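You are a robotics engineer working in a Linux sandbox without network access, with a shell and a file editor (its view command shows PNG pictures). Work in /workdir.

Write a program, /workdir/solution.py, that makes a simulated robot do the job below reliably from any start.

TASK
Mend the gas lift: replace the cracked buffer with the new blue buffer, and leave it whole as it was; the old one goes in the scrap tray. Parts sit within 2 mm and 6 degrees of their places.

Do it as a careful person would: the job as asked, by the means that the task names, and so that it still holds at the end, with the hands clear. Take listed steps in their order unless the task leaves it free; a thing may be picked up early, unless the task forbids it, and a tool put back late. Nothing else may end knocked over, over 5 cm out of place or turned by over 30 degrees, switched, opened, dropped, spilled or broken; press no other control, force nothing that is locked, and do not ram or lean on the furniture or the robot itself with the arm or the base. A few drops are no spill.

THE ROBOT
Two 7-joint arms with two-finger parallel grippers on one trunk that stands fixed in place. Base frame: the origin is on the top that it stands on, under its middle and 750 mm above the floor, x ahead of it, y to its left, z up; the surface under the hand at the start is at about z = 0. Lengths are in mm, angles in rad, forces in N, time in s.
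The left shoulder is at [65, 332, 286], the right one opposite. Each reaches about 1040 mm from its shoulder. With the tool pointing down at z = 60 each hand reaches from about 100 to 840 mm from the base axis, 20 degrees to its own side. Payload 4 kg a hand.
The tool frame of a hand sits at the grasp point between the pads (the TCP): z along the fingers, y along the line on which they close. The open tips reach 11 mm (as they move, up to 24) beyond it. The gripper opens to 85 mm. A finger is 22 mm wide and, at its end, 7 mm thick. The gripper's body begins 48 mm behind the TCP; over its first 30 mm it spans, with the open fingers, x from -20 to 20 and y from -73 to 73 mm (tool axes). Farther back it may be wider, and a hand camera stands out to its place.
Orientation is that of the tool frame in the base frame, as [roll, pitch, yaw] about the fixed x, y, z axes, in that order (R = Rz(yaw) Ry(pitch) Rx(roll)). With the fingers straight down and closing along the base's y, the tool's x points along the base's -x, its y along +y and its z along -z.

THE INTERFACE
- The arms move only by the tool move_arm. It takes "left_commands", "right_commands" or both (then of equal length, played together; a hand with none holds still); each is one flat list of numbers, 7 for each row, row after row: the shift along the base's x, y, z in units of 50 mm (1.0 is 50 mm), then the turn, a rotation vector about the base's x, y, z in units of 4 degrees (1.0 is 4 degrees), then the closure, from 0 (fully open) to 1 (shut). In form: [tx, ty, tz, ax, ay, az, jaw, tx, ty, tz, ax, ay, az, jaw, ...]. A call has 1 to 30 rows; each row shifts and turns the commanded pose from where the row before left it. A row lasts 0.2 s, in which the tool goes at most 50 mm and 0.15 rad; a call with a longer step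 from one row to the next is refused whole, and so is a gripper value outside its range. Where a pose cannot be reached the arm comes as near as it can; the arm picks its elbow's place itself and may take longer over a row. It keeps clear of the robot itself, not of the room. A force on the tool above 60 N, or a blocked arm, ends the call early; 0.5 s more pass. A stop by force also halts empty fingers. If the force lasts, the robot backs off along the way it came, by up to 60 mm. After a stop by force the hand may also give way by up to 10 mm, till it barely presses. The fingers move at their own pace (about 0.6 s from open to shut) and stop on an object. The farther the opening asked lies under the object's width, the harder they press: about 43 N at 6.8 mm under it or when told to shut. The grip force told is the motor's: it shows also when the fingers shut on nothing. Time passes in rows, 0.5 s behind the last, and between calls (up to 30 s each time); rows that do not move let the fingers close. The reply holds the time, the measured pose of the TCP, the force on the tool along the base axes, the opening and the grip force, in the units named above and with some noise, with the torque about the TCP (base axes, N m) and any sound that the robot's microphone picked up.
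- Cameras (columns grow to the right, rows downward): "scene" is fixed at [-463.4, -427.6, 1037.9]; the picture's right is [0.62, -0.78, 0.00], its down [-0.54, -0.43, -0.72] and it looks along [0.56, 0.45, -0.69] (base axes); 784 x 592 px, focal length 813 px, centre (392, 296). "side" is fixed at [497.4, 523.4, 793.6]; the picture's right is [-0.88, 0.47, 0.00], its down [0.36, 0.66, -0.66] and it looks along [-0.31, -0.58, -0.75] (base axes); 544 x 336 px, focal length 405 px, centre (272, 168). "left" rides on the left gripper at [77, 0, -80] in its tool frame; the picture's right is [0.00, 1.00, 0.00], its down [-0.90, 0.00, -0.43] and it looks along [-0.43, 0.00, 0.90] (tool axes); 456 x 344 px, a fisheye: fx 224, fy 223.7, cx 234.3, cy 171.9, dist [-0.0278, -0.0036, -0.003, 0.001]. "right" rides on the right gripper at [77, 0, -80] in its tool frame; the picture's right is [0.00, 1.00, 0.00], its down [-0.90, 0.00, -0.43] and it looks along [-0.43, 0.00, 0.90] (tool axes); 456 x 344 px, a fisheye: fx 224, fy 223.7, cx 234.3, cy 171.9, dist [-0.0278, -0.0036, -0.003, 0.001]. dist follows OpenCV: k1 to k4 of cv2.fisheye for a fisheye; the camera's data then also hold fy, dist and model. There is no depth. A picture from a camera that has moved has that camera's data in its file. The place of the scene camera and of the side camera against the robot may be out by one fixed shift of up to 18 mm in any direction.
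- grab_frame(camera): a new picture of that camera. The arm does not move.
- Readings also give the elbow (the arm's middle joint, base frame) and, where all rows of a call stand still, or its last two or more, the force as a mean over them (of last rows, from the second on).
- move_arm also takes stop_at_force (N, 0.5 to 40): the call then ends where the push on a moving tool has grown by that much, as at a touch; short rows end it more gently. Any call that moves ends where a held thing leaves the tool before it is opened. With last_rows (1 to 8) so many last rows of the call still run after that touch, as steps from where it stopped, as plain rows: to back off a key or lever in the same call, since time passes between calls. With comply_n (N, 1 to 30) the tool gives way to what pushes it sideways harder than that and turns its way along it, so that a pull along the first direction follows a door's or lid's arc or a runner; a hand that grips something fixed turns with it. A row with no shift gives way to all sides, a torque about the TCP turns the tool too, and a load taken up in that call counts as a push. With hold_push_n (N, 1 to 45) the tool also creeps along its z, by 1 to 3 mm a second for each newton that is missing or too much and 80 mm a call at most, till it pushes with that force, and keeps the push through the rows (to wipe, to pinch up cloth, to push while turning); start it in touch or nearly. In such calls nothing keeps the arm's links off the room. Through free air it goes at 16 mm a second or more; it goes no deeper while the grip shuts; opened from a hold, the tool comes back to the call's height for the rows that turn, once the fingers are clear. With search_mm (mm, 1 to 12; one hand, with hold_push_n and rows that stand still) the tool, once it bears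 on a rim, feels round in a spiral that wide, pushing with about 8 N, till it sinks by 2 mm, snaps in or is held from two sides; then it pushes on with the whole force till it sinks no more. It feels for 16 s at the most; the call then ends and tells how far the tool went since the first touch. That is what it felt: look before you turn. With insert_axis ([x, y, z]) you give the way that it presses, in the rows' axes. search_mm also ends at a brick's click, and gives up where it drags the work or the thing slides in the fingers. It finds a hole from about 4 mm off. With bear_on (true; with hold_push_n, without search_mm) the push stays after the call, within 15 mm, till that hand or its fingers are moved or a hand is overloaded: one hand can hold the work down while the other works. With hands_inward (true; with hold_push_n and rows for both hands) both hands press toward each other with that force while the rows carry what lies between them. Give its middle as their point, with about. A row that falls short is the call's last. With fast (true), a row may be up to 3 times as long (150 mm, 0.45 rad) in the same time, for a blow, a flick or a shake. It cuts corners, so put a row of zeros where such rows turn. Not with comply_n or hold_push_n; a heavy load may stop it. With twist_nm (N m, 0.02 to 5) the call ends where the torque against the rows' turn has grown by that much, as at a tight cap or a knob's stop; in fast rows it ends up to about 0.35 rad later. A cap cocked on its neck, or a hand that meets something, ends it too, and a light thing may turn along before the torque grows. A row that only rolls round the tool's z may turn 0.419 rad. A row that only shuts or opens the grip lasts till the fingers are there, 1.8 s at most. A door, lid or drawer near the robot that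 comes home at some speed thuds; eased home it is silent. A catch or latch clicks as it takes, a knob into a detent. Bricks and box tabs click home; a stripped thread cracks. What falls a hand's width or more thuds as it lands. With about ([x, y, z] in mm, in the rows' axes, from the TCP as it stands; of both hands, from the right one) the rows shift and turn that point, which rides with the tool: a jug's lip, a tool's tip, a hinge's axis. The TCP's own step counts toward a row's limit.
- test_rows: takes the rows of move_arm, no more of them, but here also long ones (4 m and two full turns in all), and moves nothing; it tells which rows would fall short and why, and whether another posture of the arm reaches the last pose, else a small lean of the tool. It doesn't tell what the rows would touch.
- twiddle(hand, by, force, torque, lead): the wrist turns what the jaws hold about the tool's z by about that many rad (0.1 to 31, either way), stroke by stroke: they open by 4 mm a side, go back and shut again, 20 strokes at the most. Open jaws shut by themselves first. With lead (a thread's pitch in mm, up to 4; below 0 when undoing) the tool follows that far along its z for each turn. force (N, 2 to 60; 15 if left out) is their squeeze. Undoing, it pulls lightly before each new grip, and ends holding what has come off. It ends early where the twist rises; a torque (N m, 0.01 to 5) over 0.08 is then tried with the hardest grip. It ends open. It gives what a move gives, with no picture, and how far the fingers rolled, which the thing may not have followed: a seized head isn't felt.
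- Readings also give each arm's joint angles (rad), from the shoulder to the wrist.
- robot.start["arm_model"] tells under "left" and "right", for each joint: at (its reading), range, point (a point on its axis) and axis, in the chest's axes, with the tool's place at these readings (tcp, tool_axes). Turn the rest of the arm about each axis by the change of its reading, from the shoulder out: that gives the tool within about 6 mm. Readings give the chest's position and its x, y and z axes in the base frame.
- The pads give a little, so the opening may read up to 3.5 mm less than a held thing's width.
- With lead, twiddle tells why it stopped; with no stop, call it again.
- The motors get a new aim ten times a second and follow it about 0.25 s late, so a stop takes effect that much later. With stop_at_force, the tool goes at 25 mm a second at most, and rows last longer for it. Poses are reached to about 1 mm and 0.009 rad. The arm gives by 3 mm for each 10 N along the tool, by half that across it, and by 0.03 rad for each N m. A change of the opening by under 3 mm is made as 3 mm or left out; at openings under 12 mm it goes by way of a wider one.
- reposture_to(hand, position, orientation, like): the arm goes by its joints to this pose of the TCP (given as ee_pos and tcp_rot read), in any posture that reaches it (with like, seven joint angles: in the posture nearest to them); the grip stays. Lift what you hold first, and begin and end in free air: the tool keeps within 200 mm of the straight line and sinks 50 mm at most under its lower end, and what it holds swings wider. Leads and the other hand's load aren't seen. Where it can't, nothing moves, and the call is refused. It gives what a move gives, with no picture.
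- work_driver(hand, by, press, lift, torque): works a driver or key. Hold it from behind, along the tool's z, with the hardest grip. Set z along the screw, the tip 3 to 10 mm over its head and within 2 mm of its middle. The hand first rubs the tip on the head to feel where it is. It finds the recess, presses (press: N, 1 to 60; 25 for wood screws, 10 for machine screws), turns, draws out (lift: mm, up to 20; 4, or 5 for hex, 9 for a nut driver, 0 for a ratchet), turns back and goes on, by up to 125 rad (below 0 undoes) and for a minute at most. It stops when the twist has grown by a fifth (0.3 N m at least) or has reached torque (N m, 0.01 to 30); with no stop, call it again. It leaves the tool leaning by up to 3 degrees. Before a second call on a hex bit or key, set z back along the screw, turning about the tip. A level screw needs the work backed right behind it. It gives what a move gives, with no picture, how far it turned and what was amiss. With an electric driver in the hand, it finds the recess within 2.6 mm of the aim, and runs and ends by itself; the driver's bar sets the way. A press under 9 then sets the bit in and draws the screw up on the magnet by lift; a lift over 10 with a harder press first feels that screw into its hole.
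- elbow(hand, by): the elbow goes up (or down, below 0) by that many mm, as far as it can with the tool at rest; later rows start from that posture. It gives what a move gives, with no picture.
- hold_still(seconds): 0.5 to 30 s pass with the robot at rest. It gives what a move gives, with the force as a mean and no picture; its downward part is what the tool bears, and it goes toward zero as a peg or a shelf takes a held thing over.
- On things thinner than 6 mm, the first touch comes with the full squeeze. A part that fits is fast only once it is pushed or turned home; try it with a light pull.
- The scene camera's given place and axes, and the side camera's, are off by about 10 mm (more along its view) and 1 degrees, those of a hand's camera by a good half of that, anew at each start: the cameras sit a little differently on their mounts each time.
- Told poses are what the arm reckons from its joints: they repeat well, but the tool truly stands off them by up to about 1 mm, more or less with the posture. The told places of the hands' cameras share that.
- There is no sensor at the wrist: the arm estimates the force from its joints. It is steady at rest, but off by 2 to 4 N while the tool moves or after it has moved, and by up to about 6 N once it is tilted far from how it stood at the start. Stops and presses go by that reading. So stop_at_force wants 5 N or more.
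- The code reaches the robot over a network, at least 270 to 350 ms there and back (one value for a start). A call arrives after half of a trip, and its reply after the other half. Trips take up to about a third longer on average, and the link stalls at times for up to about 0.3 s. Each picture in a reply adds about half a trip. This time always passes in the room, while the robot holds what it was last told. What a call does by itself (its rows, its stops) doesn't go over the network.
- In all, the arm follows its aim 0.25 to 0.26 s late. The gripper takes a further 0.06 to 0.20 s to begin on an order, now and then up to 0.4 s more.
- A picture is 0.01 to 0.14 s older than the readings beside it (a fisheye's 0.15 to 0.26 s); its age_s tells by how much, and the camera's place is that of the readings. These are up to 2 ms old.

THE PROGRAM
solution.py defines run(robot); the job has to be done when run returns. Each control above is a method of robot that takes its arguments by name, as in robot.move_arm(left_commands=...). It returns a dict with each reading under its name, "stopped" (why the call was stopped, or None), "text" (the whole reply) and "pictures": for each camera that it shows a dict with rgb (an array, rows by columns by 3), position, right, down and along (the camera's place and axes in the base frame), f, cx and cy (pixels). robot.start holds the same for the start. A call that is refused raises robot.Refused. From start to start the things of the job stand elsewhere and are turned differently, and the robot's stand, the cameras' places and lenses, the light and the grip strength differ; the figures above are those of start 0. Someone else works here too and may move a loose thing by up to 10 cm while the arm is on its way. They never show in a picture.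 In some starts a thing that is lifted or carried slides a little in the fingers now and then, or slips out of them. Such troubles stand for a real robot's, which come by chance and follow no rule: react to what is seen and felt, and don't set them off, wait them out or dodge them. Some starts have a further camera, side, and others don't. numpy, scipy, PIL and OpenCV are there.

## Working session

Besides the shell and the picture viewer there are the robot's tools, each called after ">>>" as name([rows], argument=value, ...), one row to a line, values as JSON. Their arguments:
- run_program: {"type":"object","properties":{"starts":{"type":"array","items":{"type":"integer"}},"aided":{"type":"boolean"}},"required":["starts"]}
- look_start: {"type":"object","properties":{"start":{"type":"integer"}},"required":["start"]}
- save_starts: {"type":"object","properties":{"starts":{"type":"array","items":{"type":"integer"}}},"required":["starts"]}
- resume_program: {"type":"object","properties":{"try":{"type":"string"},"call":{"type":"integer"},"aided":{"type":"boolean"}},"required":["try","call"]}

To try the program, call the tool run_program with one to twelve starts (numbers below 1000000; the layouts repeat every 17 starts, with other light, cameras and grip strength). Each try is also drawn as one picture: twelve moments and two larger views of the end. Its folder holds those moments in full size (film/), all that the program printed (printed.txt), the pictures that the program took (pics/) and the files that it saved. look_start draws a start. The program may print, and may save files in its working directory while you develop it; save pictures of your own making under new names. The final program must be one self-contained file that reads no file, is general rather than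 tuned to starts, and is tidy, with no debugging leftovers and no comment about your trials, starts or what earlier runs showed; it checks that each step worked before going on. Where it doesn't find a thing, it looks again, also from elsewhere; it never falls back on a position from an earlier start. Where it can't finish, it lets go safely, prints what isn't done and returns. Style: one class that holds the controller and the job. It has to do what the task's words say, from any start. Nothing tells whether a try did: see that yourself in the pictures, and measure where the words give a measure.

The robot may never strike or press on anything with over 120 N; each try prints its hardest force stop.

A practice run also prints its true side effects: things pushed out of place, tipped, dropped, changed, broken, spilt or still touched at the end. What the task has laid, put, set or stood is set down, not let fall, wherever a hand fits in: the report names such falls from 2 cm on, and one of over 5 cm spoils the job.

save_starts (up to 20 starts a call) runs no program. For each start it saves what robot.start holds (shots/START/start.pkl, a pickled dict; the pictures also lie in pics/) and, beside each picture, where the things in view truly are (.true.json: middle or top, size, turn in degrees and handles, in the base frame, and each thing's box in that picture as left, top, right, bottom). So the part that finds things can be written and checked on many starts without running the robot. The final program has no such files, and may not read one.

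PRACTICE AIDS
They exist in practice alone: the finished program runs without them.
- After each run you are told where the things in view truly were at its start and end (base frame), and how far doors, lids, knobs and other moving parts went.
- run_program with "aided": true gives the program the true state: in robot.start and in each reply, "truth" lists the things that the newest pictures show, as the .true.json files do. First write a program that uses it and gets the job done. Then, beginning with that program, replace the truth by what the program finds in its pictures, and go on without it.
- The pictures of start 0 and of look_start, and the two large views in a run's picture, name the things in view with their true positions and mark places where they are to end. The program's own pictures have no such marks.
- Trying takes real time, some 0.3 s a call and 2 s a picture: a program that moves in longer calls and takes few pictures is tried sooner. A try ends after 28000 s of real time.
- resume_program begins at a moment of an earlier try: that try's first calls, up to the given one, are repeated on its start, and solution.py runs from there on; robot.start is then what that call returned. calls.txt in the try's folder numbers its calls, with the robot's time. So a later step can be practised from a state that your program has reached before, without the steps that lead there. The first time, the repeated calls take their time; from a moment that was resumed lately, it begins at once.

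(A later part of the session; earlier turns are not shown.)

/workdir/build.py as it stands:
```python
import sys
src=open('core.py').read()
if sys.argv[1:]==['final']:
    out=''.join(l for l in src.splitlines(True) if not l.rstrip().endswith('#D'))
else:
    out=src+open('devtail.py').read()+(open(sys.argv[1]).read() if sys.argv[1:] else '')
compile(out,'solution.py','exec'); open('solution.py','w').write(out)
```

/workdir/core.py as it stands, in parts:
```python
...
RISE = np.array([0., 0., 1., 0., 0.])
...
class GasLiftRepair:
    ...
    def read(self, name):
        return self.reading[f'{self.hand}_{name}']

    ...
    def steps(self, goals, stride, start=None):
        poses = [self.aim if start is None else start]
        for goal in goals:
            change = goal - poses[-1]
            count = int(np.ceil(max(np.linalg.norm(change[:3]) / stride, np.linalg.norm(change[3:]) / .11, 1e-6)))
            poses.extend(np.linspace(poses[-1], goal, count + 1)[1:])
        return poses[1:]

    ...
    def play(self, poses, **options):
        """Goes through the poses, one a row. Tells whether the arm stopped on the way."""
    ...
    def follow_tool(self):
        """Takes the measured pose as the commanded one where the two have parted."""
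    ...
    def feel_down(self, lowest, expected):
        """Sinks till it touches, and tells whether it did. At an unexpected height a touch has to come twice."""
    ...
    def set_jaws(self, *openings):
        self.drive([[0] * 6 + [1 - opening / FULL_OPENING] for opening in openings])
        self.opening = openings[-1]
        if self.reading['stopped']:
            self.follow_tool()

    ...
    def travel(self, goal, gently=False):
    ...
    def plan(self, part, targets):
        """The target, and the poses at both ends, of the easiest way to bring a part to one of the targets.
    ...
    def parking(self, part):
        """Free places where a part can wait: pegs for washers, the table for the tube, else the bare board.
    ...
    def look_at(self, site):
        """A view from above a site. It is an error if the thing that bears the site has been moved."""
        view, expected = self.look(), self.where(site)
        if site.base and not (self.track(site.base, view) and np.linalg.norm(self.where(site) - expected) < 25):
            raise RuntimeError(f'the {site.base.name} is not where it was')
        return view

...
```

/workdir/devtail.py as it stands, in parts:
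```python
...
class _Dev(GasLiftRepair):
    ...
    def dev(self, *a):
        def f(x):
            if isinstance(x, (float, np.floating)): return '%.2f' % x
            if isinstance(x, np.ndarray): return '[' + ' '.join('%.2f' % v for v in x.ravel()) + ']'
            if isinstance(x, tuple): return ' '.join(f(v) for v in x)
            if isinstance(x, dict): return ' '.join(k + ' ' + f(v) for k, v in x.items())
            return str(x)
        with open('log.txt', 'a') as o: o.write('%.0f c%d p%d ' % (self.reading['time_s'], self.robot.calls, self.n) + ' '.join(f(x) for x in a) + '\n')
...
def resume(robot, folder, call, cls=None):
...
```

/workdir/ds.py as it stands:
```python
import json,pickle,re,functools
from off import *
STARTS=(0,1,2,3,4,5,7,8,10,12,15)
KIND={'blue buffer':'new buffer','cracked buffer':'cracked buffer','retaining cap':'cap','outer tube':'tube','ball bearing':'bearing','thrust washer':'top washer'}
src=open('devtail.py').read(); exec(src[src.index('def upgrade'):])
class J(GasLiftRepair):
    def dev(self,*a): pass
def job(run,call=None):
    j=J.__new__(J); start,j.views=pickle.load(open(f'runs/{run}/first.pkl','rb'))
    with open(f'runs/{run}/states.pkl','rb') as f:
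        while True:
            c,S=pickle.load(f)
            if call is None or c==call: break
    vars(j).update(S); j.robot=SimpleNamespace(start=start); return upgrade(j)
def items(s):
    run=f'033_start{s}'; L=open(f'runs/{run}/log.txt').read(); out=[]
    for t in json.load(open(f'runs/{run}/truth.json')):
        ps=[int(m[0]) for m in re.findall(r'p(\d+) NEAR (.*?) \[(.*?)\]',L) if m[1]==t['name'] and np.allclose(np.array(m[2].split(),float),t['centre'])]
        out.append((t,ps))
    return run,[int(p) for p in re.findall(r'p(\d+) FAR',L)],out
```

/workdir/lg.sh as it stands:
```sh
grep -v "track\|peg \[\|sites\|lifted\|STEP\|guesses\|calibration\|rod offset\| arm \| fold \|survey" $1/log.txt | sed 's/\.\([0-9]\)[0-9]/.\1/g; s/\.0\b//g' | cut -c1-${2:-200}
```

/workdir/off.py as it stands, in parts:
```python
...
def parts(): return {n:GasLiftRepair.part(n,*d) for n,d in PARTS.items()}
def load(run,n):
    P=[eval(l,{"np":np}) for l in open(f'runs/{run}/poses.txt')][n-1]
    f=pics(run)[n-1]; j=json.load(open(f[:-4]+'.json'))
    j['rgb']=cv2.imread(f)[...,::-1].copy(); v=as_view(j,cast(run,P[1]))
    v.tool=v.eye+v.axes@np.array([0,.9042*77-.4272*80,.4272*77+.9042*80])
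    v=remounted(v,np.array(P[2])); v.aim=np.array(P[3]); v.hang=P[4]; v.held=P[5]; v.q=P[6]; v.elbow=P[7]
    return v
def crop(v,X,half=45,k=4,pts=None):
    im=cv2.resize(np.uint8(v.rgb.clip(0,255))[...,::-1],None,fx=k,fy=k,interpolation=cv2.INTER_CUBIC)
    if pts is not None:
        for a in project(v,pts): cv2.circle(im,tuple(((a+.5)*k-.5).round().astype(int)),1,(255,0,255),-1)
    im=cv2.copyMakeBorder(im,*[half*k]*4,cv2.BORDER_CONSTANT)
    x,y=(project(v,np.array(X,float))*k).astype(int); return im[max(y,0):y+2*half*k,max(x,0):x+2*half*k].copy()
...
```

>>> run_program(starts=[31,32,33,34,35,36,37,38,39,40,41,42])

```text
start 31: the program ran to its end; ended at 635 s after 331 calls; force stops 0; side effects: none; picture: runs/043_start31/film.png
truly, at the start (base frame, mm): gas lift stand middle [269.0, -96.0, 105.0], turned -81.0 degrees; blue buffer middle [319.0, -329.0, 18.0], turned 93.0 degrees; outer tube middle [269.0, -96.0, 130.0], turned -81.0 degrees; thrust washer middle [269.0, -96.0, 197.0], turned -81.0 degrees; retaining cap middle [269.0, -96.0, 206.0], turned -81.0 degrees; scrap top [254.0, 78.0, 4.0], turned -98.0 degrees; gas lift leaflet middle [596.0, -46.0, 133.0], turned -87.0 degrees; scrap tray middle [254.0, 78.0, 15.0], turned -98.0 degrees
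truly, at the end (base frame, mm): gas lift stand middle [269.0, -96.0, 105.0], turned -81.0 degrees; blue buffer middle [269.0, -96.0, 171.0], turned 93.0 degrees; outer tube middle [268.0, -96.0, 130.0], turned -80.0 degrees; thrust washer middle [269.0, -96.0, 197.0], turned -76.0 degrees; retaining cap middle [269.0, -96.0, 206.0], turned -80.0 degrees; cracked buffer middle [249.0, 79.0, 13.0], turned -80.0 degrees; scrap top [254.0, 78.0, 4.0], turned -98.0 degrees; scrap tray middle [254.0, 78.0, 15.0], turned -98.0 degrees; peg board middle [294.0, -289.0, 13.0], turned -90.0 degrees; gas lift leaflet middle [596.0, -46.0, 133.0], turned -87.0 degrees
Trying again because the bearing is not where it was.
The gas lift is mended.

start 32: the program ran to its end; ended at 361 s after 260 calls; force stops 0; side effects: none; picture: runs/043_start32/film.png
truly, at the start (base frame, mm): gas lift stand middle [342.0, 82.0, 105.0], turned -89.0 degrees; blue buffer middle [308.0, -148.0, 18.0], turned 26.0 degrees; outer tube middle [342.0, 82.0, 130.0], turned -89.0 degrees; thrust washer middle [342.0, 82.0, 197.0], turned -89.0 degrees; retaining cap middle [342.0, 82.0, 206.0], turned -89.0 degrees; scrap top [221.0, 242.0, 4.0], turned -75.0 degrees; gas lift leaflet middle [537.0, 138.0, 133.0], turned -93.0 degrees; peg board middle [295.0, -140.0, 13.0], turned -90.0 degrees
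truly, at the end (base frame, mm): gas lift stand middle [342.0, 82.0, 105.0], turned -89.0 degrees; blue buffer middle [308.0, -148.0, 18.0], turned 26.0 degrees; thrust washer middle [345.0, -196.0, 10.0], turned -78.0 degrees; ball bearing middle [345.0, -190.0, 14.0], turned -90.0 degrees; thrust washer middle [235.0, -77.0, 24.0], turned -92.0 degrees; outer tube middle [184.0, 81.0, 66.0], turned -92.0 degrees; thrust washer middle [290.0, -79.0, 19.0], turned -90.0 degrees; retaining cap middle [232.0, -75.0, 16.0], turned -91.0 degrees; cracked buffer middle [373.0, -177.0, 20.0], turned -86.0 degrees; scrap top [221.0, 242.0, 4.0], turned -75.0 degrees; gas lift leaflet middle [537.0, 138.0, 133.0], turned -93.0 degrees; scrap tray middle [221.0, 242.0, 15.0], turned -75.0 degrees; peg board middle [296.0, -140.0, 13.0], turned -90.0 degrees; orange work t-shirt middle [183.0, 642.0, 44.0], its own corners (two of the hem, then the upper outer ends) [[191.0, 548.0, 3.0], [165.0, 652.0, 2.0], [311.0, 561.0, 12.0], [123.0, 573.0, 1.0]], the middle of its top edge [215.0, 752.0, 5.0], 12% lying open
Trying again because the bearing did not come down on free ground.
Trying again because the bearing did not come down on free ground.
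Trying again because the lower washer is not where it was.
Trying again because the lower washer is not where it was.
Trying again because the lower washer is not where it was.
Trying again because the lower washer is not where it was.
Trying again because the lower washer is not where it was.
Trying again because the lower washer is not where it was.
Trying again because the lower washer is not where it was.
Trying again because the lower washer is not where it was.
Stopped because all tries with the lower washer have failed. Not done: put the cracked buffer in the scrap tray, fit the new buffer, fit the bearing, fit the upper washer, fit the tube, fit the top washer, fit the cap.

start 33: the program ran to its end; ended at 605 s after 292 calls; force stops 0; side effects: none; picture: runs/043_start33/film.png
truly, at the start (base frame, mm): gas lift stand middle [289.0, -266.0, 105.0], turned -45.0 degrees; blue buffer middle [487.0, -374.0, 18.0], turned 91.0 degrees; outer tube middle [289.0, -266.0, 130.0], turned -45.0 degrees; thrust washer middle [289.0, -266.0, 197.0], turned -45.0 degrees; retaining cap middle [289.0, -266.0, 206.0], turned -45.0 degrees; scrap top [176.0, -171.0, 4.0], turned -43.0 degrees; gas lift leaflet middle [604.0, -70.0, 133.0], turned -56.0 degrees; peg board middle [456.0, -365.0, 13.0], turned -41.0 degrees
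truly, at the end (base frame, mm): gas lift stand middle [289.0, -266.0, 105.0], turned -45.0 degrees; blue buffer middle [289.0, -267.0, 171.0], turned 8.0 degrees; outer tube middle [288.0, -267.0, 130.0], turned -48.0 degrees; thrust washer middle [288.0, -266.0, 197.0], turned -45.0 degrees; retaining cap middle [289.0, -266.0, 206.0], turned -47.0 degrees; cracked buffer middle [183.0, -164.0, 13.0], turned 111.0 degrees; scrap top [176.0, -171.0, 4.0], turned -43.0 degrees; scrap tray middle [176.0, -171.0, 15.0], turned -43.0 degrees; peg board middle [457.0, -365.0, 13.0], turned -41.0 degrees; gas lift leaflet middle [604.0, -70.0, 133.0], turned -56.0 degrees
The gas lift is mended.

start 34: the program ran to its end; ended at 457 s after 324 calls; force stops 0; side effects: none; picture: runs/043_start34/film.png
truly, at the start (base frame, mm): gas lift stand middle [309.0, 57.0, 105.0], turned -92.0 degrees; blue buffer middle [189.0, -187.0, 18.0], turned 158.0 degrees; outer tube middle [309.0, 57.0, 130.0], turned -92.0 degrees; thrust washer middle [309.0, 57.0, 197.0], turned -92.0 degrees; retaining cap middle [309.0, 57.0, 206.0], turned -92.0 degrees; scrap top [188.0, 229.0, 4.0], turned -104.0 degrees; gas lift leaflet middle [530.0, -26.0, 133.0], turned -100.0 degrees; peg board middle [253.0, -142.0, 13.0], turned -89.0 degrees
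truly, at the end (base frame, mm): gas lift stand middle [309.0, 57.0, 105.0], turned -92.0 degrees; blue buffer middle [189.0, -187.0, 18.0], turned 158.0 degrees; thrust washer middle [225.0, -114.0, 10.0], turned -94.0 degrees; ball bearing middle [188.0, -76.0, 30.0], turned -93.0 degrees; thrust washer middle [323.0, -191.0, 24.0], turned -93.0 degrees; outer tube middle [348.0, 217.0, 66.0], turned -93.0 degrees; thrust washer middle [312.0, -141.0, 19.0], turned -93.0 degrees; retaining cap middle [324.0, -190.0, 16.0], turned -93.0 degrees; cracked buffer middle [193.0, -77.0, 18.0], turned -92.0 degrees; scrap top [188.0, 229.0, 4.0], turned -104.0 degrees; peg board middle [253.0, -142.0, 13.0], turned -89.0 degrees; gas lift leaflet middle [530.0, -26.0, 133.0], turned -100.0 degrees; orange work t-shirt middle [133.0, 642.0, 44.0], its own corners (two of the hem, then the upper outer ends) [[141.0, 548.0, 3.0], [115.0, 652.0, 2.0], [261.0, 561.0, 12.0], [73.0, 573.0, 1.0]], the middle of its top edge [165.0, 752.0, 5.0], 12% lying open; scrap tray middle [188.0, 229.0, 15.0], turned -104.0 degrees
Trying again because the bearing did not come down on free ground.
Trying again because the bearing did not come down on free ground.
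Trying again because the bearing did not come down on free ground.
Trying again because the bearing did not come down on free ground.
Trying again because the bearing did not come down on free ground.
Trying again because the bearing did not come down on free ground.
Trying again because the bearing did not come down on free ground.
Trying again because the bearing did not come down on free ground.
Trying again because the lower washer is not where it was.
Trying again because the lower washer is not where it was.
Trying again because the lower washer is not where it was.
Trying again because the lower washer is not where it was.
Trying again because the lower washer is not where it was.
Trying again because the lower washer is not where it was.
Trying again because the lower washer is not where it was.
Trying again because the lower washer is not where it was.
Stopped because all tries with the lower washer have failed. Not done: put the cracked buffer in the scrap tray, fit the new buffer, fit the lower washer, fit the bearing, fit the upper washer, fit the tube, fit the top washer, fit the cap.

start 35: the program ran to its end; ended at 974 s after 660 calls; force stops 0; side effects: gl bearing on the floor; picture: runs/043_start35/film.png
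truly, at the start (base frame, mm): gas lift stand middle [327.0, -82.0, 105.0], turned -76.0 degrees; blue buffer middle [294.0, -322.0, 18.0], turned -61.0 degrees; outer tube middle [327.0, -82.0, 130.0], turned -76.0 degrees; thrust washer middle [327.0, -82.0, 197.0], turned -76.0 degrees; retaining cap middle [327.0, -82.0, 206.0], turned -76.0 degrees; scrap top [229.0, 87.0, 4.0], turned -78.0 degrees; peg board middle [271.0, -286.0, 13.0], turned -91.0 degrees; gas lift leaflet middle [583.0, -39.0, 133.0], turned -79.0 degrees
truly, at the end (base frame, mm): gas lift stand middle [327.0, -82.0, 105.0], turned -76.0 degrees; blue buffer middle [326.0, -82.0, 171.0], turned -61.0 degrees; thrust washer middle [326.0, -82.0, 181.0], turned -87.0 degrees; thrust washer middle [301.0, -254.0, 24.0], turned -75.0 degrees; outer tube middle [163.0, -102.0, 66.0], turned -76.0 degrees; thrust washer middle [268.0, -223.0, 19.0], turned -76.0 degrees; retaining cap middle [302.0, -255.0, 16.0], turned -76.0 degrees; cracked buffer middle [225.0, 83.0, 13.0], turned -75.0 degrees; scrap top [229.0, 87.0, 4.0], turned -78.0 degrees; gas lift leaflet middle [583.0, -39.0, 133.0], turned -79.0 degrees; peg board middle [271.0, -285.0, 13.0], turned -91.0 degrees; scrap tray middle [229.0, 87.0, 15.0], turned -78.0 degrees
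Trying again because the bearing slipped out of the fingers.
Trying again because the bearing was not found.
Trying again because the bearing was not found.
Trying again because the bearing was not found.
Trying again because the bearing was not found.
Trying again because the bearing was not found.
Trying again because the bearing was not found.
Trying again because the bearing was not found.
Trying again because the bearing was not found.
Trying again because the bearing was not found.
Stopped because all tries with the bearing have failed. Not done: fit the bearing, fit the upper washer, fit the tube, fit the top washer, fit the cap.

start 36: the program ran to its end; ended at 969 s after 511 calls; force stops 0; side effects: none; picture: runs/043_start36/film.png
truly, at the start (base frame, mm): gas lift stand middle [225.0, 288.0, 105.0], turned -137.0 degrees; blue buffer middle [69.0, 78.0, 18.0], turned -121.0 degrees; outer tube middle [225.0, 288.0, 130.0], turned -137.0 degrees; thrust washer middle [225.0, 288.0, 197.0], turned -137.0 degrees; retaining cap middle [225.0, 288.0, 206.0], turned -137.0 degrees; scrap top [378.0, 390.0, 4.0], turned -108.0 degrees; gas lift leaflet middle [443.0, 19.0, 133.0], turned -144.0 degrees; scrap tray middle [378.0, 390.0, 15.0], turned -108.0 degrees
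truly, at the end (base frame, mm): gas lift stand middle [225.0, 288.0, 105.0], turned -137.0 degrees; blue buffer middle [226.0, 289.0, 171.0], turned -110.0 degrees; thrust washer middle [225.0, 289.0, 181.0], turned -137.0 degrees; ball bearing middle [246.0, 33.0, 11.0], turned 31.0 degrees; thrust washer middle [144.0, -17.0, 24.0], turned -137.0 degrees; outer tube middle [346.0, 610.0, 66.0], turned -137.0 degrees; thrust washer middle [188.0, 39.0, 19.0], turned -137.0 degrees; retaining cap middle [144.0, -19.0, 16.0], turned 175.0 degrees; cracked buffer middle [183.0, 85.0, 20.0], turned -36.0 degrees; scrap top [377.0, 390.0, 4.0], turned -107.0 degrees; peg board middle [145.0, 81.0, 13.0], turned -135.0 degrees; gas lift leaflet middle [443.0, 19.0, 133.0], turned -144.0 degrees
Trying again because the cap slipped out of the fingers.
Trying again because the bearing slipped out of the fingers.
Trying again because the bearing was not found.
Trying again because the bearing is not where it was.
Trying again because the bearing slipped out of the fingers.
Trying again because the bearing did not go down to its place.
Trying again because the bearing did not go down to its place.
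Trying again because the bearing did not go down to its place.
Stopped because all tries with the bearing have failed. Not done: fit the bearing, fit the upper washer, fit the tube, fit the top washer, fit the cap.

start 37: the program ran to its end; ended at 599 s after 287 calls; force stops 0; side effects: none; picture: runs/043_start37/film.png
truly, at the start (base frame, mm): gas lift stand middle [244.0, -93.0, 105.0], turned -74.0 degrees; blue buffer middle [225.0, -359.0, 18.0], turned 62.0 degrees; outer tube middle [244.0, -93.0, 130.0], turned -74.0 degrees; thrust washer middle [244.0, -93.0, 197.0], turned -74.0 degrees; retaining cap middle [244.0, -93.0, 206.0], turned -74.0 degrees; scrap top [256.0, 92.0, 4.0], turned -94.0 degrees; gas lift leaflet middle [588.0, -176.0, 133.0], turned -97.0 degrees; scrap tray middle [256.0, 92.0, 15.0], turned -94.0 degrees; peg board middle [295.0, -290.0, 13.0], turned -90.0 degrees
truly, at the end (base frame, mm): gas lift stand middle [244.0, -93.0, 105.0], turned -74.0 degrees; blue buffer middle [244.0, -93.0, 171.0], turned 48.0 degrees; outer tube middle [243.0, -93.0, 130.0], turned -75.0 degrees; thrust washer middle [243.0, -93.0, 197.0], turned -74.0 degrees; retaining cap middle [244.0, -93.0, 206.0], turned -74.0 degrees; cracked buffer middle [250.0, 92.0, 13.0], turned -74.0 degrees; scrap top [256.0, 92.0, 4.0], turned -94.0 degrees; scrap tray middle [256.0, 92.0, 15.0], turned -94.0 degrees; peg board middle [295.0, -290.0, 13.0], turned -90.0 degrees; gas lift leaflet middle [588.0, -176.0, 133.0], turned -97.0 degrees
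The gas lift is mended.

start 38: the program ran to its end; ended at 630 s after 310 calls; force stops 0; side effects: none; picture: runs/043_start38/film.png
truly, at the start (base frame, mm): gas lift stand middle [389.0, -167.0, 105.0], turned -33.0 degrees; blue buffer middle [472.0, -416.0, 18.0], turned -71.0 degrees; outer tube middle [389.0, -167.0, 130.0], turned -33.0 degrees; thrust washer middle [389.0, -167.0, 197.0], turned -33.0 degrees; retaining cap middle [389.0, -167.0, 206.0], turned -33.0 degrees; scrap top [203.0, -123.0, 4.0], turned -38.0 degrees; gas lift leaflet middle [525.0, 16.0, 133.0], turned -43.0 degrees
truly, at the end (base frame, mm): gas lift stand middle [390.0, -167.0, 105.0], turned -33.0 degrees; blue buffer middle [390.0, -167.0, 171.0], turned -73.0 degrees; outer tube middle [390.0, -167.0, 130.0], turned -30.0 degrees; thrust washer middle [390.0, -168.0, 197.0], turned -33.0 degrees; retaining cap middle [390.0, -167.0, 206.0], turned -31.0 degrees; cracked buffer middle [210.0, -119.0, 13.0], turned -33.0 degrees; scrap top [203.0, -123.0, 4.0], turned -38.0 degrees; gas lift leaflet middle [525.0, 16.0, 133.0], turned -43.0 degrees; scrap tray middle [203.0, -123.0, 15.0], turned -38.0 degrees; peg board middle [484.0, -349.0, 13.0], turned -45.0 degrees
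Trying again because the tube is not where it was.
The gas lift is mended.

start 39: the program ran to its end; ended at 627 s after 299 calls; force stops 0; side effects: none; picture: runs/043_start39/film.png
truly, at the start (base frame, mm): gas lift stand middle [179.0, 119.0, 105.0], turned -111.0 degrees; blue buffer middle [231.0, -175.0, 18.0], turned 152.0 degrees; outer tube middle [179.0, 119.0, 130.0], turned -111.0 degrees; thrust washer middle [179.0, 119.0, 197.0], turned -111.0 degrees; retaining cap middle [179.0, 119.0, 206.0], turned -111.0 degrees; scrap top [276.0, 282.0, 4.0], turned -90.0 degrees; gas lift leaflet middle [563.0, 48.0, 133.0], turned -96.0 degrees; peg board middle [295.0, -90.0, 13.0], turned -90.0 degrees
truly, at the end (base frame, mm): gas lift stand middle [179.0, 119.0, 105.0], turned -111.0 degrees; blue buffer middle [179.0, 120.0, 171.0], turned 153.0 degrees; outer tube middle [178.0, 119.0, 130.0], turned -117.0 degrees; thrust washer middle [178.0, 119.0, 197.0], turned -116.0 degrees; retaining cap middle [179.0, 119.0, 206.0], turned -116.0 degrees; cracked buffer middle [270.0, 284.0, 13.0], turned -112.0 degrees; scrap top [276.0, 282.0, 4.0], turned -90.0 degrees; scrap tray middle [276.0, 282.0, 15.0], turned -90.0 degrees; peg board middle [295.0, -90.0, 13.0], turned -90.0 degrees; gas lift leaflet middle [563.0, 48.0, 133.0], turned -96.0 degrees
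The gas lift is mended.

start 40: the program ran to its end; ended at 791 s after 601 calls; force stops 0; side effects: none; picture: runs/043_start40/film.png
truly, at the start (base frame, mm): gas lift stand middle [320.0, 109.0, 105.0], turned -78.0 degrees; blue buffer middle [258.0, -165.0, 18.0], turned 129.0 degrees; outer tube middle [320.0, 109.0, 130.0], turned -78.0 degrees; thrust washer middle [320.0, 109.0, 197.0], turned -78.0 degrees; retaining cap middle [320.0, 109.0, 206.0], turned -78.0 degrees; scrap top [227.0, 292.0, 4.0], turned -75.0 degrees; gas lift leaflet middle [575.0, 65.0, 133.0], turned -86.0 degrees; peg board middle [315.0, -89.0, 13.0], turned -92.0 degrees
truly, at the end (base frame, mm): gas lift stand middle [320.0, 109.0, 105.0], turned -78.0 degrees; blue buffer middle [258.0, -165.0, 18.0], turned 129.0 degrees; thrust washer middle [320.0, 109.0, 181.0], turned -79.0 degrees; ball bearing middle [320.0, 109.0, 185.0], turned -79.0 degrees; thrust washer middle [370.0, -162.0, 22.0], turned -80.0 degrees; outer tube middle [157.0, 131.0, 66.0], turned -79.0 degrees; thrust washer middle [375.0, -90.0, 19.0], turned -79.0 degrees; retaining cap middle [381.0, -161.0, 16.0], turned -80.0 degrees; cracked buffer middle [320.0, 109.0, 171.0], turned -79.0 degrees; scrap top [227.0, 292.0, 4.0], turned -75.0 degrees; peg board middle [315.0, -89.0, 13.0], turned -92.0 degrees; gas lift leaflet middle [575.0, 65.0, 133.0], turned -86.0 degrees; scrap tray middle [227.0, 292.0, 15.0], turned -75.0 degrees
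Trying again because the upper washer was not found.
Trying again because the upper washer was not found.
Trying again because the upper washer was not found.
Trying again because the upper washer was not found.
Trying again because the upper washer was not found.
Trying again because the upper washer was not found.
Trying again because the upper washer was not found.
Trying again because the upper washer was not found.
Trying again because the upper washer was not found.
Trying again because the upper washer was not found.
Stopped because all tries with the upper washer have failed. Not done: put the cracked buffer in the scrap tray, fit the new buffer, fit the upper washer, fit the tube, fit the top washer, fit the cap.

start 41: the program ran to its end; ended at 591 s after 290 calls; force stops 0; side effects: none; picture: runs/043_start41/film.png
truly, at the start (base frame, mm): gas lift stand middle [294.0, -257.0, 105.0], turned -61.0 degrees; blue buffer middle [441.0, -388.0, 18.0], turned -149.0 degrees; outer tube middle [294.0, -257.0, 130.0], turned -61.0 degrees; thrust washer middle [294.0, -257.0, 197.0], turned -61.0 degrees; retaining cap middle [294.0, -257.0, 206.0], turned -61.0 degrees; scrap top [208.0, -98.0, 4.0], turned -66.0 degrees; gas lift leaflet middle [552.0, -42.0, 133.0], turned -54.0 degrees; peg board middle [475.0, -364.0, 13.0], turned -44.0 degrees; scrap tray middle [208.0, -98.0, 15.0], turned -66.0 degrees
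truly, at the end (base frame, mm): gas lift stand middle [294.0, -257.0, 105.0], turned -61.0 degrees; blue buffer middle [293.0, -257.0, 171.0], turned -161.0 degrees; outer tube middle [294.0, -257.0, 130.0], turned -61.0 degrees; thrust washer middle [294.0, -257.0, 197.0], turned -60.0 degrees; retaining cap middle [294.0, -257.0, 206.0], turned -61.0 degrees; cracked buffer middle [211.0, -104.0, 13.0], turned -4.0 degrees; scrap top [208.0, -98.0, 4.0], turned -66.0 degrees; scrap tray middle [208.0, -98.0, 15.0], turned -66.0 degrees; peg board middle [475.0, -364.0, 13.0], turned -44.0 degrees; gas lift leaflet middle [552.0, -42.0, 133.0], turned -54.0 degrees
The gas lift is mended.

start 42: the program ran to its end; ended at 663 s after 320 calls; force stops 0; side effects: none; picture: runs/043_start42/film.png
truly, at the start (base frame, mm): gas lift stand middle [348.0, 111.0, 105.0], turned -110.0 degrees; blue buffer middle [284.0, -134.0, 18.0], turned -118.0 degrees; outer tube middle [348.0, 111.0, 130.0], turned -110.0 degrees; thrust washer middle [348.0, 111.0, 197.0], turned -110.0 degrees; retaining cap middle [348.0, 111.0, 206.0], turned -110.0 degrees; scrap top [208.0, 286.0, 4.0], turned -95.0 degrees; gas lift leaflet middle [609.0, 190.0, 133.0], turned -91.0 degrees; peg board middle [299.0, -91.0, 13.0], turned -90.0 degrees; orange work t-shirt middle [183.0, 692.0, 44.0], its own corners (two of the hem, then the upper outer ends) [[191.0, 598.0, 3.0], [165.0, 702.0, 2.0], [311.0, 611.0, 12.0], [123.0, 623.0, 1.0]], the middle of its top edge [215.0, 802.0, 5.0], 12% lying open
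truly, at the end (base frame, mm): gas lift stand middle [348.0, 111.0, 105.0], turned -110.0 degrees; blue buffer middle [348.0, 111.0, 171.0], turned -70.0 degrees; outer tube middle [348.0, 111.0, 130.0], turned -112.0 degrees; thrust washer middle [348.0, 111.0, 197.0], turned -112.0 degrees; retaining cap middle [348.0, 111.0, 206.0], turned -111.0 degrees; cracked buffer middle [201.0, 284.0, 13.0], turned -110.0 degrees; scrap top [208.0, 287.0, 4.0], turned -95.0 degrees; gas lift leaflet middle [609.0, 190.0, 133.0], turned -91.0 degrees; peg board middle [299.0, -91.0, 13.0], turned -90.0 degrees; scrap tray middle [208.0, 287.0, 15.0], turned -95.0 degrees
Trying again because the bearing slipped out of the fingers.
The gas lift is mended.
```

```bash
cd /workdir
for s in 32 34; do sh lg.sh runs/043_start$s 170 | awk '/plan bearing/{f=1} f' | head -24 | cut -d' ' -f1-; echo; done; grep -h "grip bearing" runs/043_*/log.txt | sed 's/\.\([0-9]\)[0-9]/.\1/g' | cut -c1-120
```

```text
204 c118 p22 plan bearing 0 [343 82.4 207.5 -0.3 0] [345.7 -189.1 34.5 -0.3 0]
209 c121 p23 sight bearing seat [-0.6 0] 0.2 0.8
218 c124 p23 grip bearing 21.6 29.2 [0.9, 0.1, 1.3] [-0 -0 0.4] [0, np.float64(0.35694972161831)]
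228 c128 p23 TEXT heard: thud
228 c129 p24 in hand bearing -0.5 0 0.3 21.6
231 c131 p24 touch [19.7]
232 c132 p24 touch [19.5]
232 c132 p24 MISHAP the bearing did not come down on free ground 21.6 [347 -191.2 54 -0.3 0]
238 c137 p26 plan bearing 0 None [344.9 -190.6 34.5 -0.3 0]
242 c140 p27 in hand bearing -5.5 0 0.2 21.6
245 c142 p27 touch [19.4]
247 c143 p27 touch [19.3]
247 c143 p27 MISHAP the bearing did not come down on free ground 21.1 [350.4 -192.1 53.8 -0.3 0]
253 c148 p29 plan bearing 0 None [345 -190.6 34.5 -0.3 0]
256 c151 p30 in hand bearing 0 -0.1 0.3 21.1
260 c153 p30 touch [17.8]
263 c154 p30 touch [1.9]
265 c155 p30 touch [1.7]
272 c161 p31 sight bearing 9 [1.3 0.5] 0.3 0.7
272 c162 p31 plan lower washer 0 [342.6 87.1 199.5 -0.3 0] [290.2 -202 37.5 -0.3 0]
278 c165 p32 sight lower washer seat [-2.6 -2.6] 0 0.7
278 c165 p32 MISHAP the lower washer is not where it was 36.8 [342.6 88.3 256.5 -0.3 0]
285 c173 p35 sight lower washer seat [-3.2 1.5] 0.2 0.6
285 c174 p35 plan lower washer 0 [342.8 82.5 199.5 -0.3 0] [291 -202.6 37.5 -0.3 0]

198 c108 p21 plan bearing 0 [308.3 57.3 207.5 -0.3 0] [195.6 -94.3 34.5 -0.3 0]
204 c111 p22 sight bearing seat [1.1 0] 0.2 0.9
213 c114 p22 grip bearing 21.1 23.8 [-0.5, -0.5, 1.2] [0.3 0 -0] [0, np.float64(0.0441315193422432)]
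222 c119 p23 in hand bearing -2 -1.6 0.2 21.1
225 c121 p23 touch [19.8]
227 c122 p23 touch [19.4]
227 c122 p23 MISHAP the bearing did not come down on free ground 21.1 [198.7 -93.9 53.9 -0.3 0]
233 c127 p25 plan bearing 0 None [181.1 -74.3 34.5 -0.3 0]
238 c130 p26 in hand bearing -10.1 -0.3 0.2 21.1
242 c132 p26 touch [19.1]
243 c133 p26 touch [19.1]
243 c133 p26 MISHAP the bearing did not come down on free ground 21.1 [191.3 -76.6 53.6 -0.3 0]
249 c138 p28 plan bearing 0 None [181.1 -73.9 34.5 -0.3 0]
253 c141 p29 in hand bearing -9.9 -0.3 0.2 21.1
256 c143 p29 touch [19]
258 c144 p29 touch [19]
258 c144 p29 MISHAP the bearing did not come down on free ground 21.1 [191.2 -76.6 53.5 -0.3 0]
264 c149 p31 plan bearing 0 None [181.3 -73.9 34.5 -0.3 0]
268 c152 p32 in hand bearing -9.8 0 0.2 21.1
271 c154 p32 touch [18.9]
273 c155 p32 touch [18.9]
273 c155 p32 MISHAP the bearing did not come down on free ground 21.1 [191.1 -76.6 53.4 -0.3 0]
279 c160 p34 plan bearing 0 None [181 -73.8 34.5 -0.3 0]
283 c163 p35 in hand bearing -9.7 -0.3 0.2 21.1

215 c115 p22 grip bearing 21.6 23.1 [0.3, -0.6, -1.7] [-0.0 -0.3 -0.1] [0, np.float64(0.204444550424845)]
420 c222 p43 grip bearing 21.6 24.3 [0.8, -1.9, 0.4] [0.0 -0.7 0.3] [0, np.float64(0.198369851485174)]
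450 c242 p46 grip bearing 21.6 23.6 [1.5, -1.6, 1.2] [-0.1 -0.7 -0.3] [0, np.float64(0.192295152545503)]
218 c124 p23 grip bearing 21.6 29.2 [0.9, 0.1, 1.3] [-0.0 -0.0 0.4] [0, np.float64(0.35694972161831)]
214 c114 p22 grip bearing 21.1 20.9 [0.7, -2.0, -0.5] [-0.2 0.8 -0.2] [0, np.float64(-0.2592635218399795)]
406 c200 p37 grip bearing 21.1 20.2 [-0.2, -1.4, -0.2] [-0.1 0.7 0.1] [0, np.float64(-0.220629081238425)]
213 c114 p22 grip bearing 21.1 23.8 [-0.5, -0.5, 1.2] [0.3 0.0 -0.0] [0, np.float64(0.0441315193422432)]
214 c115 p22 grip bearing 21.2 43.7 [0.6, 0.1, -0.7] [-0.3 0.5 0.1] [0, np.float64(-0.1697370580419082)]
400 c202 p37 grip bearing 21.2 42.9 [0.2, -2.1, -0.5] [0.4 0.2 -0.1] [0, np.float64(0.001592652916484073)]
308 c163 p32 grip bearing 21.3 33.7 [0.8, -2.3, 1.4] [1.2 0.0 -0.1] [0, np.float64(0.299714823102484)]
497 c251 p47 grip bearing 21.3 32.8 [1.2, -1.1, 3.2] [0.9 0.5 -0.1] [0, np.float64(0.333732690583756)]
652 c369 p72 grip bearing 20.1 20.6 [0.7, -1.2, 3.2] [0.4 -0.4 0.2] [0, np.float64(0.333732690583756)]
685 c389 p76 grip bearing 19.5 19.1 [1.2, -2.0, 2.5] [0.1 0.1 -0.1] [0, np.float64(0.333732690583756)]
717 c409 p79 grip bearing 19.5 19.3 [0.8, -1.1, 2.5] [0.9 -0.0 -0.5] [0, np.float64(0.228898145259702)]
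805 c444 p85 grip bearing 19.2 21.8 [0.9, -1.4, 3.1] [0.5 0.1 0.2] [0, np.float64(0.228898145259702)]
891 c480 p91 grip bearing 19.5 21.3 [1.6, -1.2, 1.5] [0.4 0.2 0.3] [0, np.float64(0.228898145259702)]
223 c114 p22 grip bearing 21.2 23.0 [0.2, -0.8, 2.1] [-0.1 -0.0 -0.2] [0, np.float64(-0.2008145268666788)]
409 c199 p37 grip bearing 21.2 22.9 [-0.9, -0.2, 2.4] [-0.0 -0.1 0.1] [0, np.float64(-0.0018330587952484782)]
216 c114 p22 grip bearing 21.4 38.2 [2.8, 0.2, 0.1] [-0.8 -0.1 0.4] [0, np.float64(0.331292117126876)]
405 c203 p37 grip bearing 21.4 40.1 [-0.3, -0.4, 1.1] [0.1 0.3 -0.4] [0, np.float64(0.4645350777930026)]
230 c122 p23 grip bearing 21.6 27.3 [0.6, -0.2, 1.0] [-0.0 0.1 -0.1] [0, np.float64(0.2025210518055205)]
419 c208 p38 grip bearing 21.1 30.3 [-0.2, 0.6, 2.0] [-0.3 -0.7 0.2] [0, np.float64(0.123459524702637)]
212 c114 p22 grip bearing 22.0 34.6 [-0.7, 0.0, 4.0] [-0.0 0.3 -0.7] [0, np.float64(0.02286942544362185)]
397 c199 p37 grip bearing 22.0 29.6 [-1.2, -2.1, 2.4] [0.1 0.5 -0.2] [0, np.float64(0.0)]
226 c114 p22 grip bearing 21.7 41.8 [1.3, 1.2, -0.9] [-0.1 -0.5 0.5] [0, np.float64(0.0)]
270 c141 p28 grip bearing 22.0 36.6 [1.4, -0.4, 0.7] [-0.3 0.8 0.1] [0, np.float64(0.0)]
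467 c232 p43 grip bearing 22.0 42.6 [-0.4, 0.9, 0.3] [0.0 0.2 0.6] [0, np.float64(-0.04172221167196296)]
```

```bash
cd /workdir && python3 - <<'E'
from ds import *
ims=[]
for run,ps in (('043_start32',(22,23,24,25,26,31)),('043_start34',(21,22,23,24,25,26))):
    for p in ps:
        v=load(run,p); ims.append(crop(v,v.tool-[0,0,45],55,2)); print(run,p,v.aim,v.held)
cv2.imwrite('v/a.png',np.vstack([np.hstack(ims[:6]),np.hstack(ims[6:])]))
E
sh lg.sh runs/043_start32 170 | sed -n '14,40p'
```

```text
043_start32 22 [251.19 -74.33  77.    -0.3    0.  ] None
043_start32 23 [342.    82.48 262.5   -0.3    0.  ] None
043_start32 24 [ 345.7  -189.13   68.5    -0.3     0.  ] bearing
043_start32 25 [ 347.   -191.29   54.     -0.3     0.  ] bearing
043_start32 26 [ 347.   -191.29  259.     -0.3     0.  ] bearing
043_start32 31 [ 365.51 -190.73   67.     -0.3     0.  ] None
043_start34 21 [ 343.1  -189.62   77.     -0.3     0.  ] None
043_start34 22 [308.32  57.32 262.5   -0.3    0.  ] None
043_start34 23 [195.61 -94.35  68.5   -0.3    0.  ] bearing
043_start34 24 [198.71 -93.92  53.9   -0.3    0.  ] bearing
043_start34 25 [198.71 -93.92 260.    -0.3    0.  ] bearing
043_start34 26 [181.13 -74.36  68.5   -0.3    0.  ] bearing
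113 c71 p14 in hand top washer 1 0.3 0.3 25.3
119 c73 p14 touch [-6.6 0.4]
119 c73 p14 down 0 0.4 -6.6 [0.9, 2, 0.4]
123 c76 p15 sight top washer 18 [0.4 0.7] 0.3 1
123 c77 p15 plan tube 0 [343 82.4 192 -0.3 0] [230.9 -74.4 136 -0.3 0]
129 c80 p16 sight tube seat [0 -0.2] 0.6 1
145 c84 p16 grip tube 48.8 26.7 [-1.2, 0.9, 0.1] [-0.8 -0 -0.4] [0, np.float64(0)]
155 c89 p17 in hand tube -2.8 0.9 0.3 48.3
160 c91 p17 touch [4.2]
161 c92 p17 touch [4.2]
164 c93 p17 TEXT heard: thud
166 c95 p18 sight tube 9 [5.2 -2.8] 0.5 1
166 c96 p18 plan tube 0 [236.5 -77.1 136 -0.3 0] [182.4 82.2 127 -0.3 0]
169 c99 p19 sight tube 9 [0.4 0] 0.5 1
178 c102 p19 grip tube 48.3 25 [1.1, 0.5, 0.3] [-0.5 -0.1 -0.4] [0, np.float64(0.128474860809155)]
187 c107 p20 in hand tube -3.3 0.5 0.3 48.3
192 c109 p20 touch [3.6]
194 c110 p20 touch [3.6]
198 c113 p21 sight tube 0 [3.2 -1.3] 0.4 1
204 c117 p22 sight upper washer 23 [4.6 -2.7] 0.4 1
204 c118 p22 plan bearing 0 [343 82.4 207.5 -0.3 0] [345.7 -189.1 34.5 -0.3 0]
209 c121 p23 sight bearing seat [-0.6 0] 0.2 0.8
218 c124 p23 grip bearing 21.6 29.2 [0.9, 0.1, 1.3] [-0 -0 0.4] [0, np.float64(0.35694972161831)]
228 c128 p23 TEXT heard: thud
228 c129 p24 in hand bearing -0.5 0 0.3 21.6
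231 c131 p24 touch [19.7]
232 c132 p24 touch [19.5]
```

View /workdir/v/a.png

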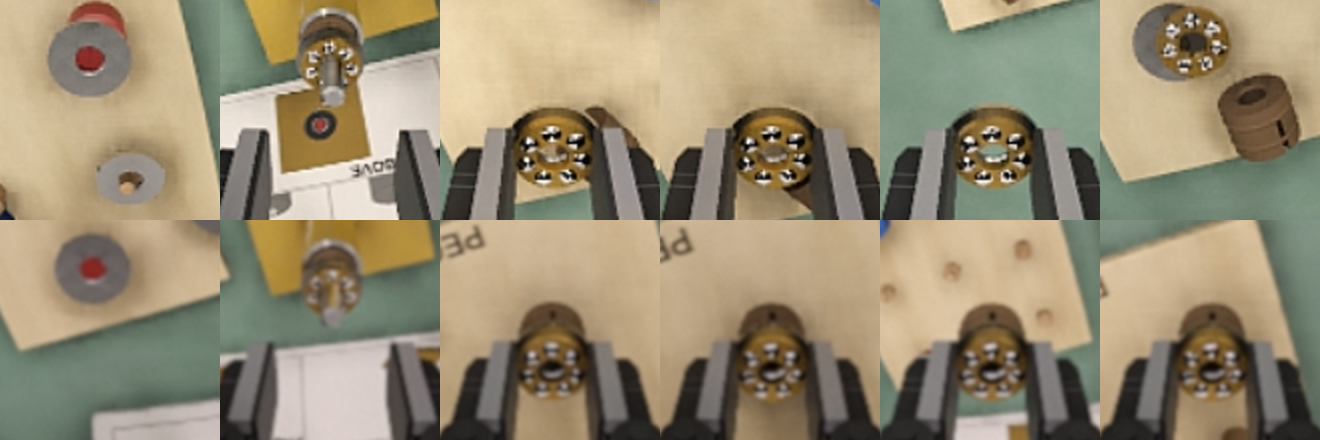

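```bash
cd /workdir && cat > p14.py <<'E'
def run(robot):
    j=resume(robot,'043_start34',107); b=j.parts[4]
    def where(label):
        T={}
        for cam in (j.hand,'scene'):
            r=j.robot.grab_frame(camera=cam)
            for t in r.get('truth',[]):
                if t['centre'][2]>150 and abs(t['centre'][0]-309)<40: T[t['name']]=(t['centre'],t['tilt'])
        j.dev('WHERE',label,j.aim[2],j.read('width'),j.read('force'),T)
    target,start,end=j.plan(b,j.parking(b)); j.opening=33.
    j.travel(start+55*RISE); j.look_at(b.site); start[:2]=j.where(b.site)
    j.play(j.steps([start+47*RISE],10)); j.feel_down(start[2],[start[2]-2]); where('down')
    for attempt in range(3):
        j.set_jaws(*np.repeat([28,24.5,21,15],[2,2,3,4]))
        j.play(j.steps([start+16*RISE],2)+[start+16*RISE]*2); where('lifted 16')
        j.robot.hold_still(seconds=10); where('waited')
        j.play(j.steps([start+1*RISE],2)+[start+1*RISE]*2); j.set_jaws(25,25,25,33,33,33); j.play([start]*2); where('released')
E
grep -n "STEP bearing" runs/043_start34/log.txt | head -1; python3 build.py p14.py
```

```text
66:198 c107 p21 STEP bearing
```

>>> resume_program(try="043_start34", call=107, aided=true)

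```text
start 34: the program crashed; ended at 211 s after 7 calls; force stops 0; side effects: none; picture: runs/044_start34/film.png
truly, at the start (base frame, mm): gas lift stand middle [309.0, 57.0, 105.0], turned -92.0 degrees; blue buffer middle [189.0, -187.0, 18.0], turned 158.0 degrees; outer tube middle [309.0, 57.0, 130.0], turned -92.0 degrees; thrust washer middle [309.0, 57.0, 197.0], turned -92.0 degrees; retaining cap middle [309.0, 57.0, 206.0], turned -92.0 degrees; scrap top [188.0, 229.0, 4.0], turned -104.0 degrees; gas lift leaflet middle [530.0, -26.0, 133.0], turned -100.0 degrees; peg board middle [253.0, -142.0, 13.0], turned -89.0 degrees
truly, at the end (base frame, mm): gas lift stand middle [309.0, 57.0, 105.0], turned -92.0 degrees; blue buffer middle [189.0, -187.0, 18.0], turned 158.0 degrees; thrust washer middle [309.0, 57.0, 181.0], turned -93.0 degrees; ball bearing middle [309.0, 57.0, 185.0], turned -93.0 degrees; thrust washer middle [323.0, -191.0, 24.0], turned -93.0 degrees; outer tube middle [348.0, 217.0, 66.0], turned -93.0 degrees; thrust washer middle [312.0, -141.0, 19.0], turned -93.0 degrees; retaining cap middle [324.0, -190.0, 16.0], turned -93.0 degrees; cracked buffer middle [309.0, 57.0, 171.0], turned -93.0 degrees; scrap top [188.0, 229.0, 4.0], turned -104.0 degrees; gas lift leaflet middle [530.0, -26.0, 133.0], turned -100.0 degrees; scrap tray middle [188.0, 229.0, 15.0], turned -104.0 degrees; peg board middle [253.0, -142.0, 13.0], turned -89.0 degrees; orange work t-shirt middle [133.0, 642.0, 44.0], its own corners (two of the hem, then the upper outer ends) [[141.0, 548.0, 3.0], [115.0, 652.0, 2.0], [261.0, 561.0, 12.0], [73.0, 573.0, 1.0]], the middle of its top edge [165.0, 752.0, 5.0], 12%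 lying open
Traceback (most recent call last):
  File "solution.py", line 1414, in run
    j.play(j.steps([start+47*RISE],10)); j.feel_down(start[2],[start[2]-2]); where('down')
                                                                             ~~~~~^^^^^^^^
  File "solution.py", line 1410, in where
    if t['centre'][2]>150 and abs(t['centre'][0]-309)<40: T[t['name']]=(t['centre'],t['tilt'])
       ~^^^^^^^^^^
KeyError: 'centre'
```

```bash
cd /workdir && grep -h "WHERE\|TEXT" runs/044_start34/log.txt | cut -c1-260
```

```text
(no output)
```

```bash
cd /workdir && sed -i "s/if t\['centre'\]\[2\]>150/if 'centre' in t and t['centre'][2]>150/" p14.py && python3 build.py p14.py
```

```text
(no output)
```

>>> resume_program(try="043_start34", call=107, aided=true)

```text
start 34: the program ran to its end; ended at 291 s after 44 calls; force stops 0; side effects: none; picture: runs/045_start34/film.png
truly, at the start (base frame, mm): gas lift stand middle [309.0, 57.0, 105.0], turned -92.0 degrees; blue buffer middle [189.0, -187.0, 18.0], turned 158.0 degrees; outer tube middle [309.0, 57.0, 130.0], turned -92.0 degrees; thrust washer middle [309.0, 57.0, 197.0], turned -92.0 degrees; retaining cap middle [309.0, 57.0, 206.0], turned -92.0 degrees; scrap top [188.0, 229.0, 4.0], turned -104.0 degrees; gas lift leaflet middle [530.0, -26.0, 133.0], turned -100.0 degrees; peg board middle [253.0, -142.0, 13.0], turned -89.0 degrees
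truly, at the end (base frame, mm): gas lift stand middle [309.0, 57.0, 105.0], turned -92.0 degrees; blue buffer middle [189.0, -187.0, 18.0], turned 158.0 degrees; thrust washer middle [309.0, 57.0, 181.0], turned -93.0 degrees; ball bearing middle [309.0, 58.0, 185.0], turned -93.0 degrees; thrust washer middle [323.0, -191.0, 24.0], turned -93.0 degrees; outer tube middle [348.0, 217.0, 66.0], turned -93.0 degrees; thrust washer middle [312.0, -141.0, 19.0], turned -93.0 degrees; retaining cap middle [324.0, -190.0, 16.0], turned -93.0 degrees; cracked buffer middle [309.0, 57.0, 171.0], turned -93.0 degrees; scrap top [188.0, 229.0, 4.0], turned -104.0 degrees; gas lift leaflet middle [530.0, -26.0, 133.0], turned -100.0 degrees; scrap tray middle [188.0, 229.0, 15.0], turned -104.0 degrees; peg board middle [253.0, -142.0, 13.0], turned -89.0 degrees; orange work t-shirt middle [133.0, 642.0, 44.0], its own corners (two of the hem, then the upper outer ends) [[141.0, 548.0, 3.0], [115.0, 652.0, 2.0], [261.0, 561.0, 12.0], [73.0, 573.0, 1.0]], the middle of its top edge [165.0, 752.0, 5.0], 12% lying open
```

```bash
cd /workdir && grep -h "WHERE\|TEXT" runs/045_start34/log.txt | cut -c1-260
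```

```text
210 c115 p1 WHERE down 207.50 33.60 [-1.1, -1.0, 0.4] thrust washer [309.0, 57.0, 181.0] 0 ball bearing [309.0, 57.0, 185.0] 0 cracked buffer [309.0, 57.0, 171.0] 0
218 c119 p1 WHERE lifted 16 223.50 21.10 [0.0, 0.0, -0.2] thrust washer [309.0, 57.0, 181.0] 0 ball bearing [309.0, 58.0, 201.0] 0 cracked buffer [309.0, 57.0, 171.0] 0
218 c122 p1 WHERE waited 223.50 21.10 [0.0, 0.0, -0.2] thrust washer [309.0, 57.0, 181.0] 0 ball bearing [309.0, 58.0, 201.0] 0 cracked buffer [309.0, 57.0, 171.0] 0
237 c127 p1 WHERE released 207.50 33.60 [-1.3, 0.5, 0.9] thrust washer [309.0, 57.0, 181.0] 0 ball bearing [309.0, 58.0, 185.0] 0 cracked buffer [309.0, 57.0, 171.0] 0
244 c131 p1 WHERE lifted 16 223.50 21.10 [-0.6, 0.6, -1.1] thrust washer [309.0, 57.0, 181.0] 0 ball bearing [309.0, 58.0, 201.0] 0 cracked buffer [309.0, 57.0, 171.0] 0
244 c134 p1 WHERE waited 223.50 21.10 [-0.6, 0.6, -1.1] thrust washer [309.0, 57.0, 181.0] 0 ball bearing [309.0, 58.0, 202.0] 0 cracked buffer [309.0, 57.0, 171.0] 0
263 c139 p1 WHERE released 207.50 33.60 [-1.4, -0.6, 0.3] thrust washer [309.0, 57.0, 181.0] 0 ball bearing [309.0, 58.0, 185.0] 0 cracked buffer [309.0, 57.0, 171.0] 0
271 c143 p1 WHERE lifted 16 223.50 21.10 [-0.3, 0.4, -0.5] thrust washer [309.0, 57.0, 181.0] 0 ball bearing [309.0, 58.0, 201.0] 0 cracked buffer [309.0, 57.0, 171.0] 0
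271 c146 p1 WHERE waited 223.50 21.10 [-0.3, 0.4, -0.5] thrust washer [309.0, 57.0, 181.0] 0 ball bearing [309.0, 58.0, 201.0] 0 cracked buffer [309.0, 57.0, 171.0] 0
290 c151 p1 WHERE released 207.50 33.60 [0.0, 1.3, 0.7] thrust washer [309.0, 57.0, 181.0] 0 ball bearing [309.0, 58.0, 185.0] 0 cracked buffer [309.0, 57.0, 171.0] 0
```

```bash
cd /workdir && sed -n '109,121p' runs/043_start34/calls.txt | cut -c1-150; grep -n "c11[0-9] " runs/043_start34/log.txt | cut -c1-160; cat > p14.py <<'E'
def run(robot):
    j=resume(robot,'043_start34',107); b=j.parts[4]; j.opening=15.; j.reading=robot.start
    j.aim=np.r_[j.read('ee_pos'),-.3,0]; j.follow_tool()
    def where(label):
        T={}
        for cam in (j.hand,'scene'):
            r=j.robot.grab_frame(camera=cam)
            for t in r.get('truth',[]):
                if 'centre' in t and t['centre'][2]>150 and abs(t['centre'][0]-309)<40: T[t['name']]=(t['centre'],t['tilt'],t['yaw'])
        j.dev('WHERE',label,j.aim,j.read('width'),j.read('force'),T)
    start=j.aim.copy(); start[2]=207.5
    where('resumed')
    j.play(j.steps([start+16*RISE],2)+[start+16*RISE]*2); where('lifted 16')
    j.robot.hold_still(seconds=10); where('waited')
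    for attempt in range(2):
        j.play(j.steps([start+3*RISE],2)+[start+3*RISE]*2); j.set_jaws(25,25,25,33,33,33); j.play([start]*2); where('released')
        j.set_jaws(*np.repeat([28,24.5,21,15],[2,2,3,4]))
        j.play(j.steps([start+16*RISE],2)+[start+16*RISE]*2); where('lifted 16')
E
python3 build.py p14.py
```

```text
109 199.2 s test_rows
110 204.4 s move_arm
111 204.7 s grab_frame
112 206.0 s move_arm
113 209.8 s move_arm
114 213.3 s move_arm
115 215.7 s move_arm
116 217.9 s move_arm
117 218.3 s test_rows
118 222.3 s move_arm
119 222.6 s grab_frame
120 223.9 s move_arm
121 225.4 s move_arm
69:204 c111 p22 track stand [-0.00 -0.02 -0.00] 0.92
70:204 c111 p22 sight bearing seat [1.10 0.00] 0.25 0.90
71:213 c114 p22 grip bearing 21.10 23.80 [-0.5, -0.5, 1.2] [0.38 0.09 -0.00] [0, np.float64(0.02441315193422432)]
72:216 c115 p22 lifted [0.4, 0.7, -1.1] [0.49 0.33 0.80]
73:222 c119 p23 track peg board [0.91 0.78 -0.00] 0.65
74:222 c119 p23 in hand bearing -2.06 -1.63 0.22 21.10
```

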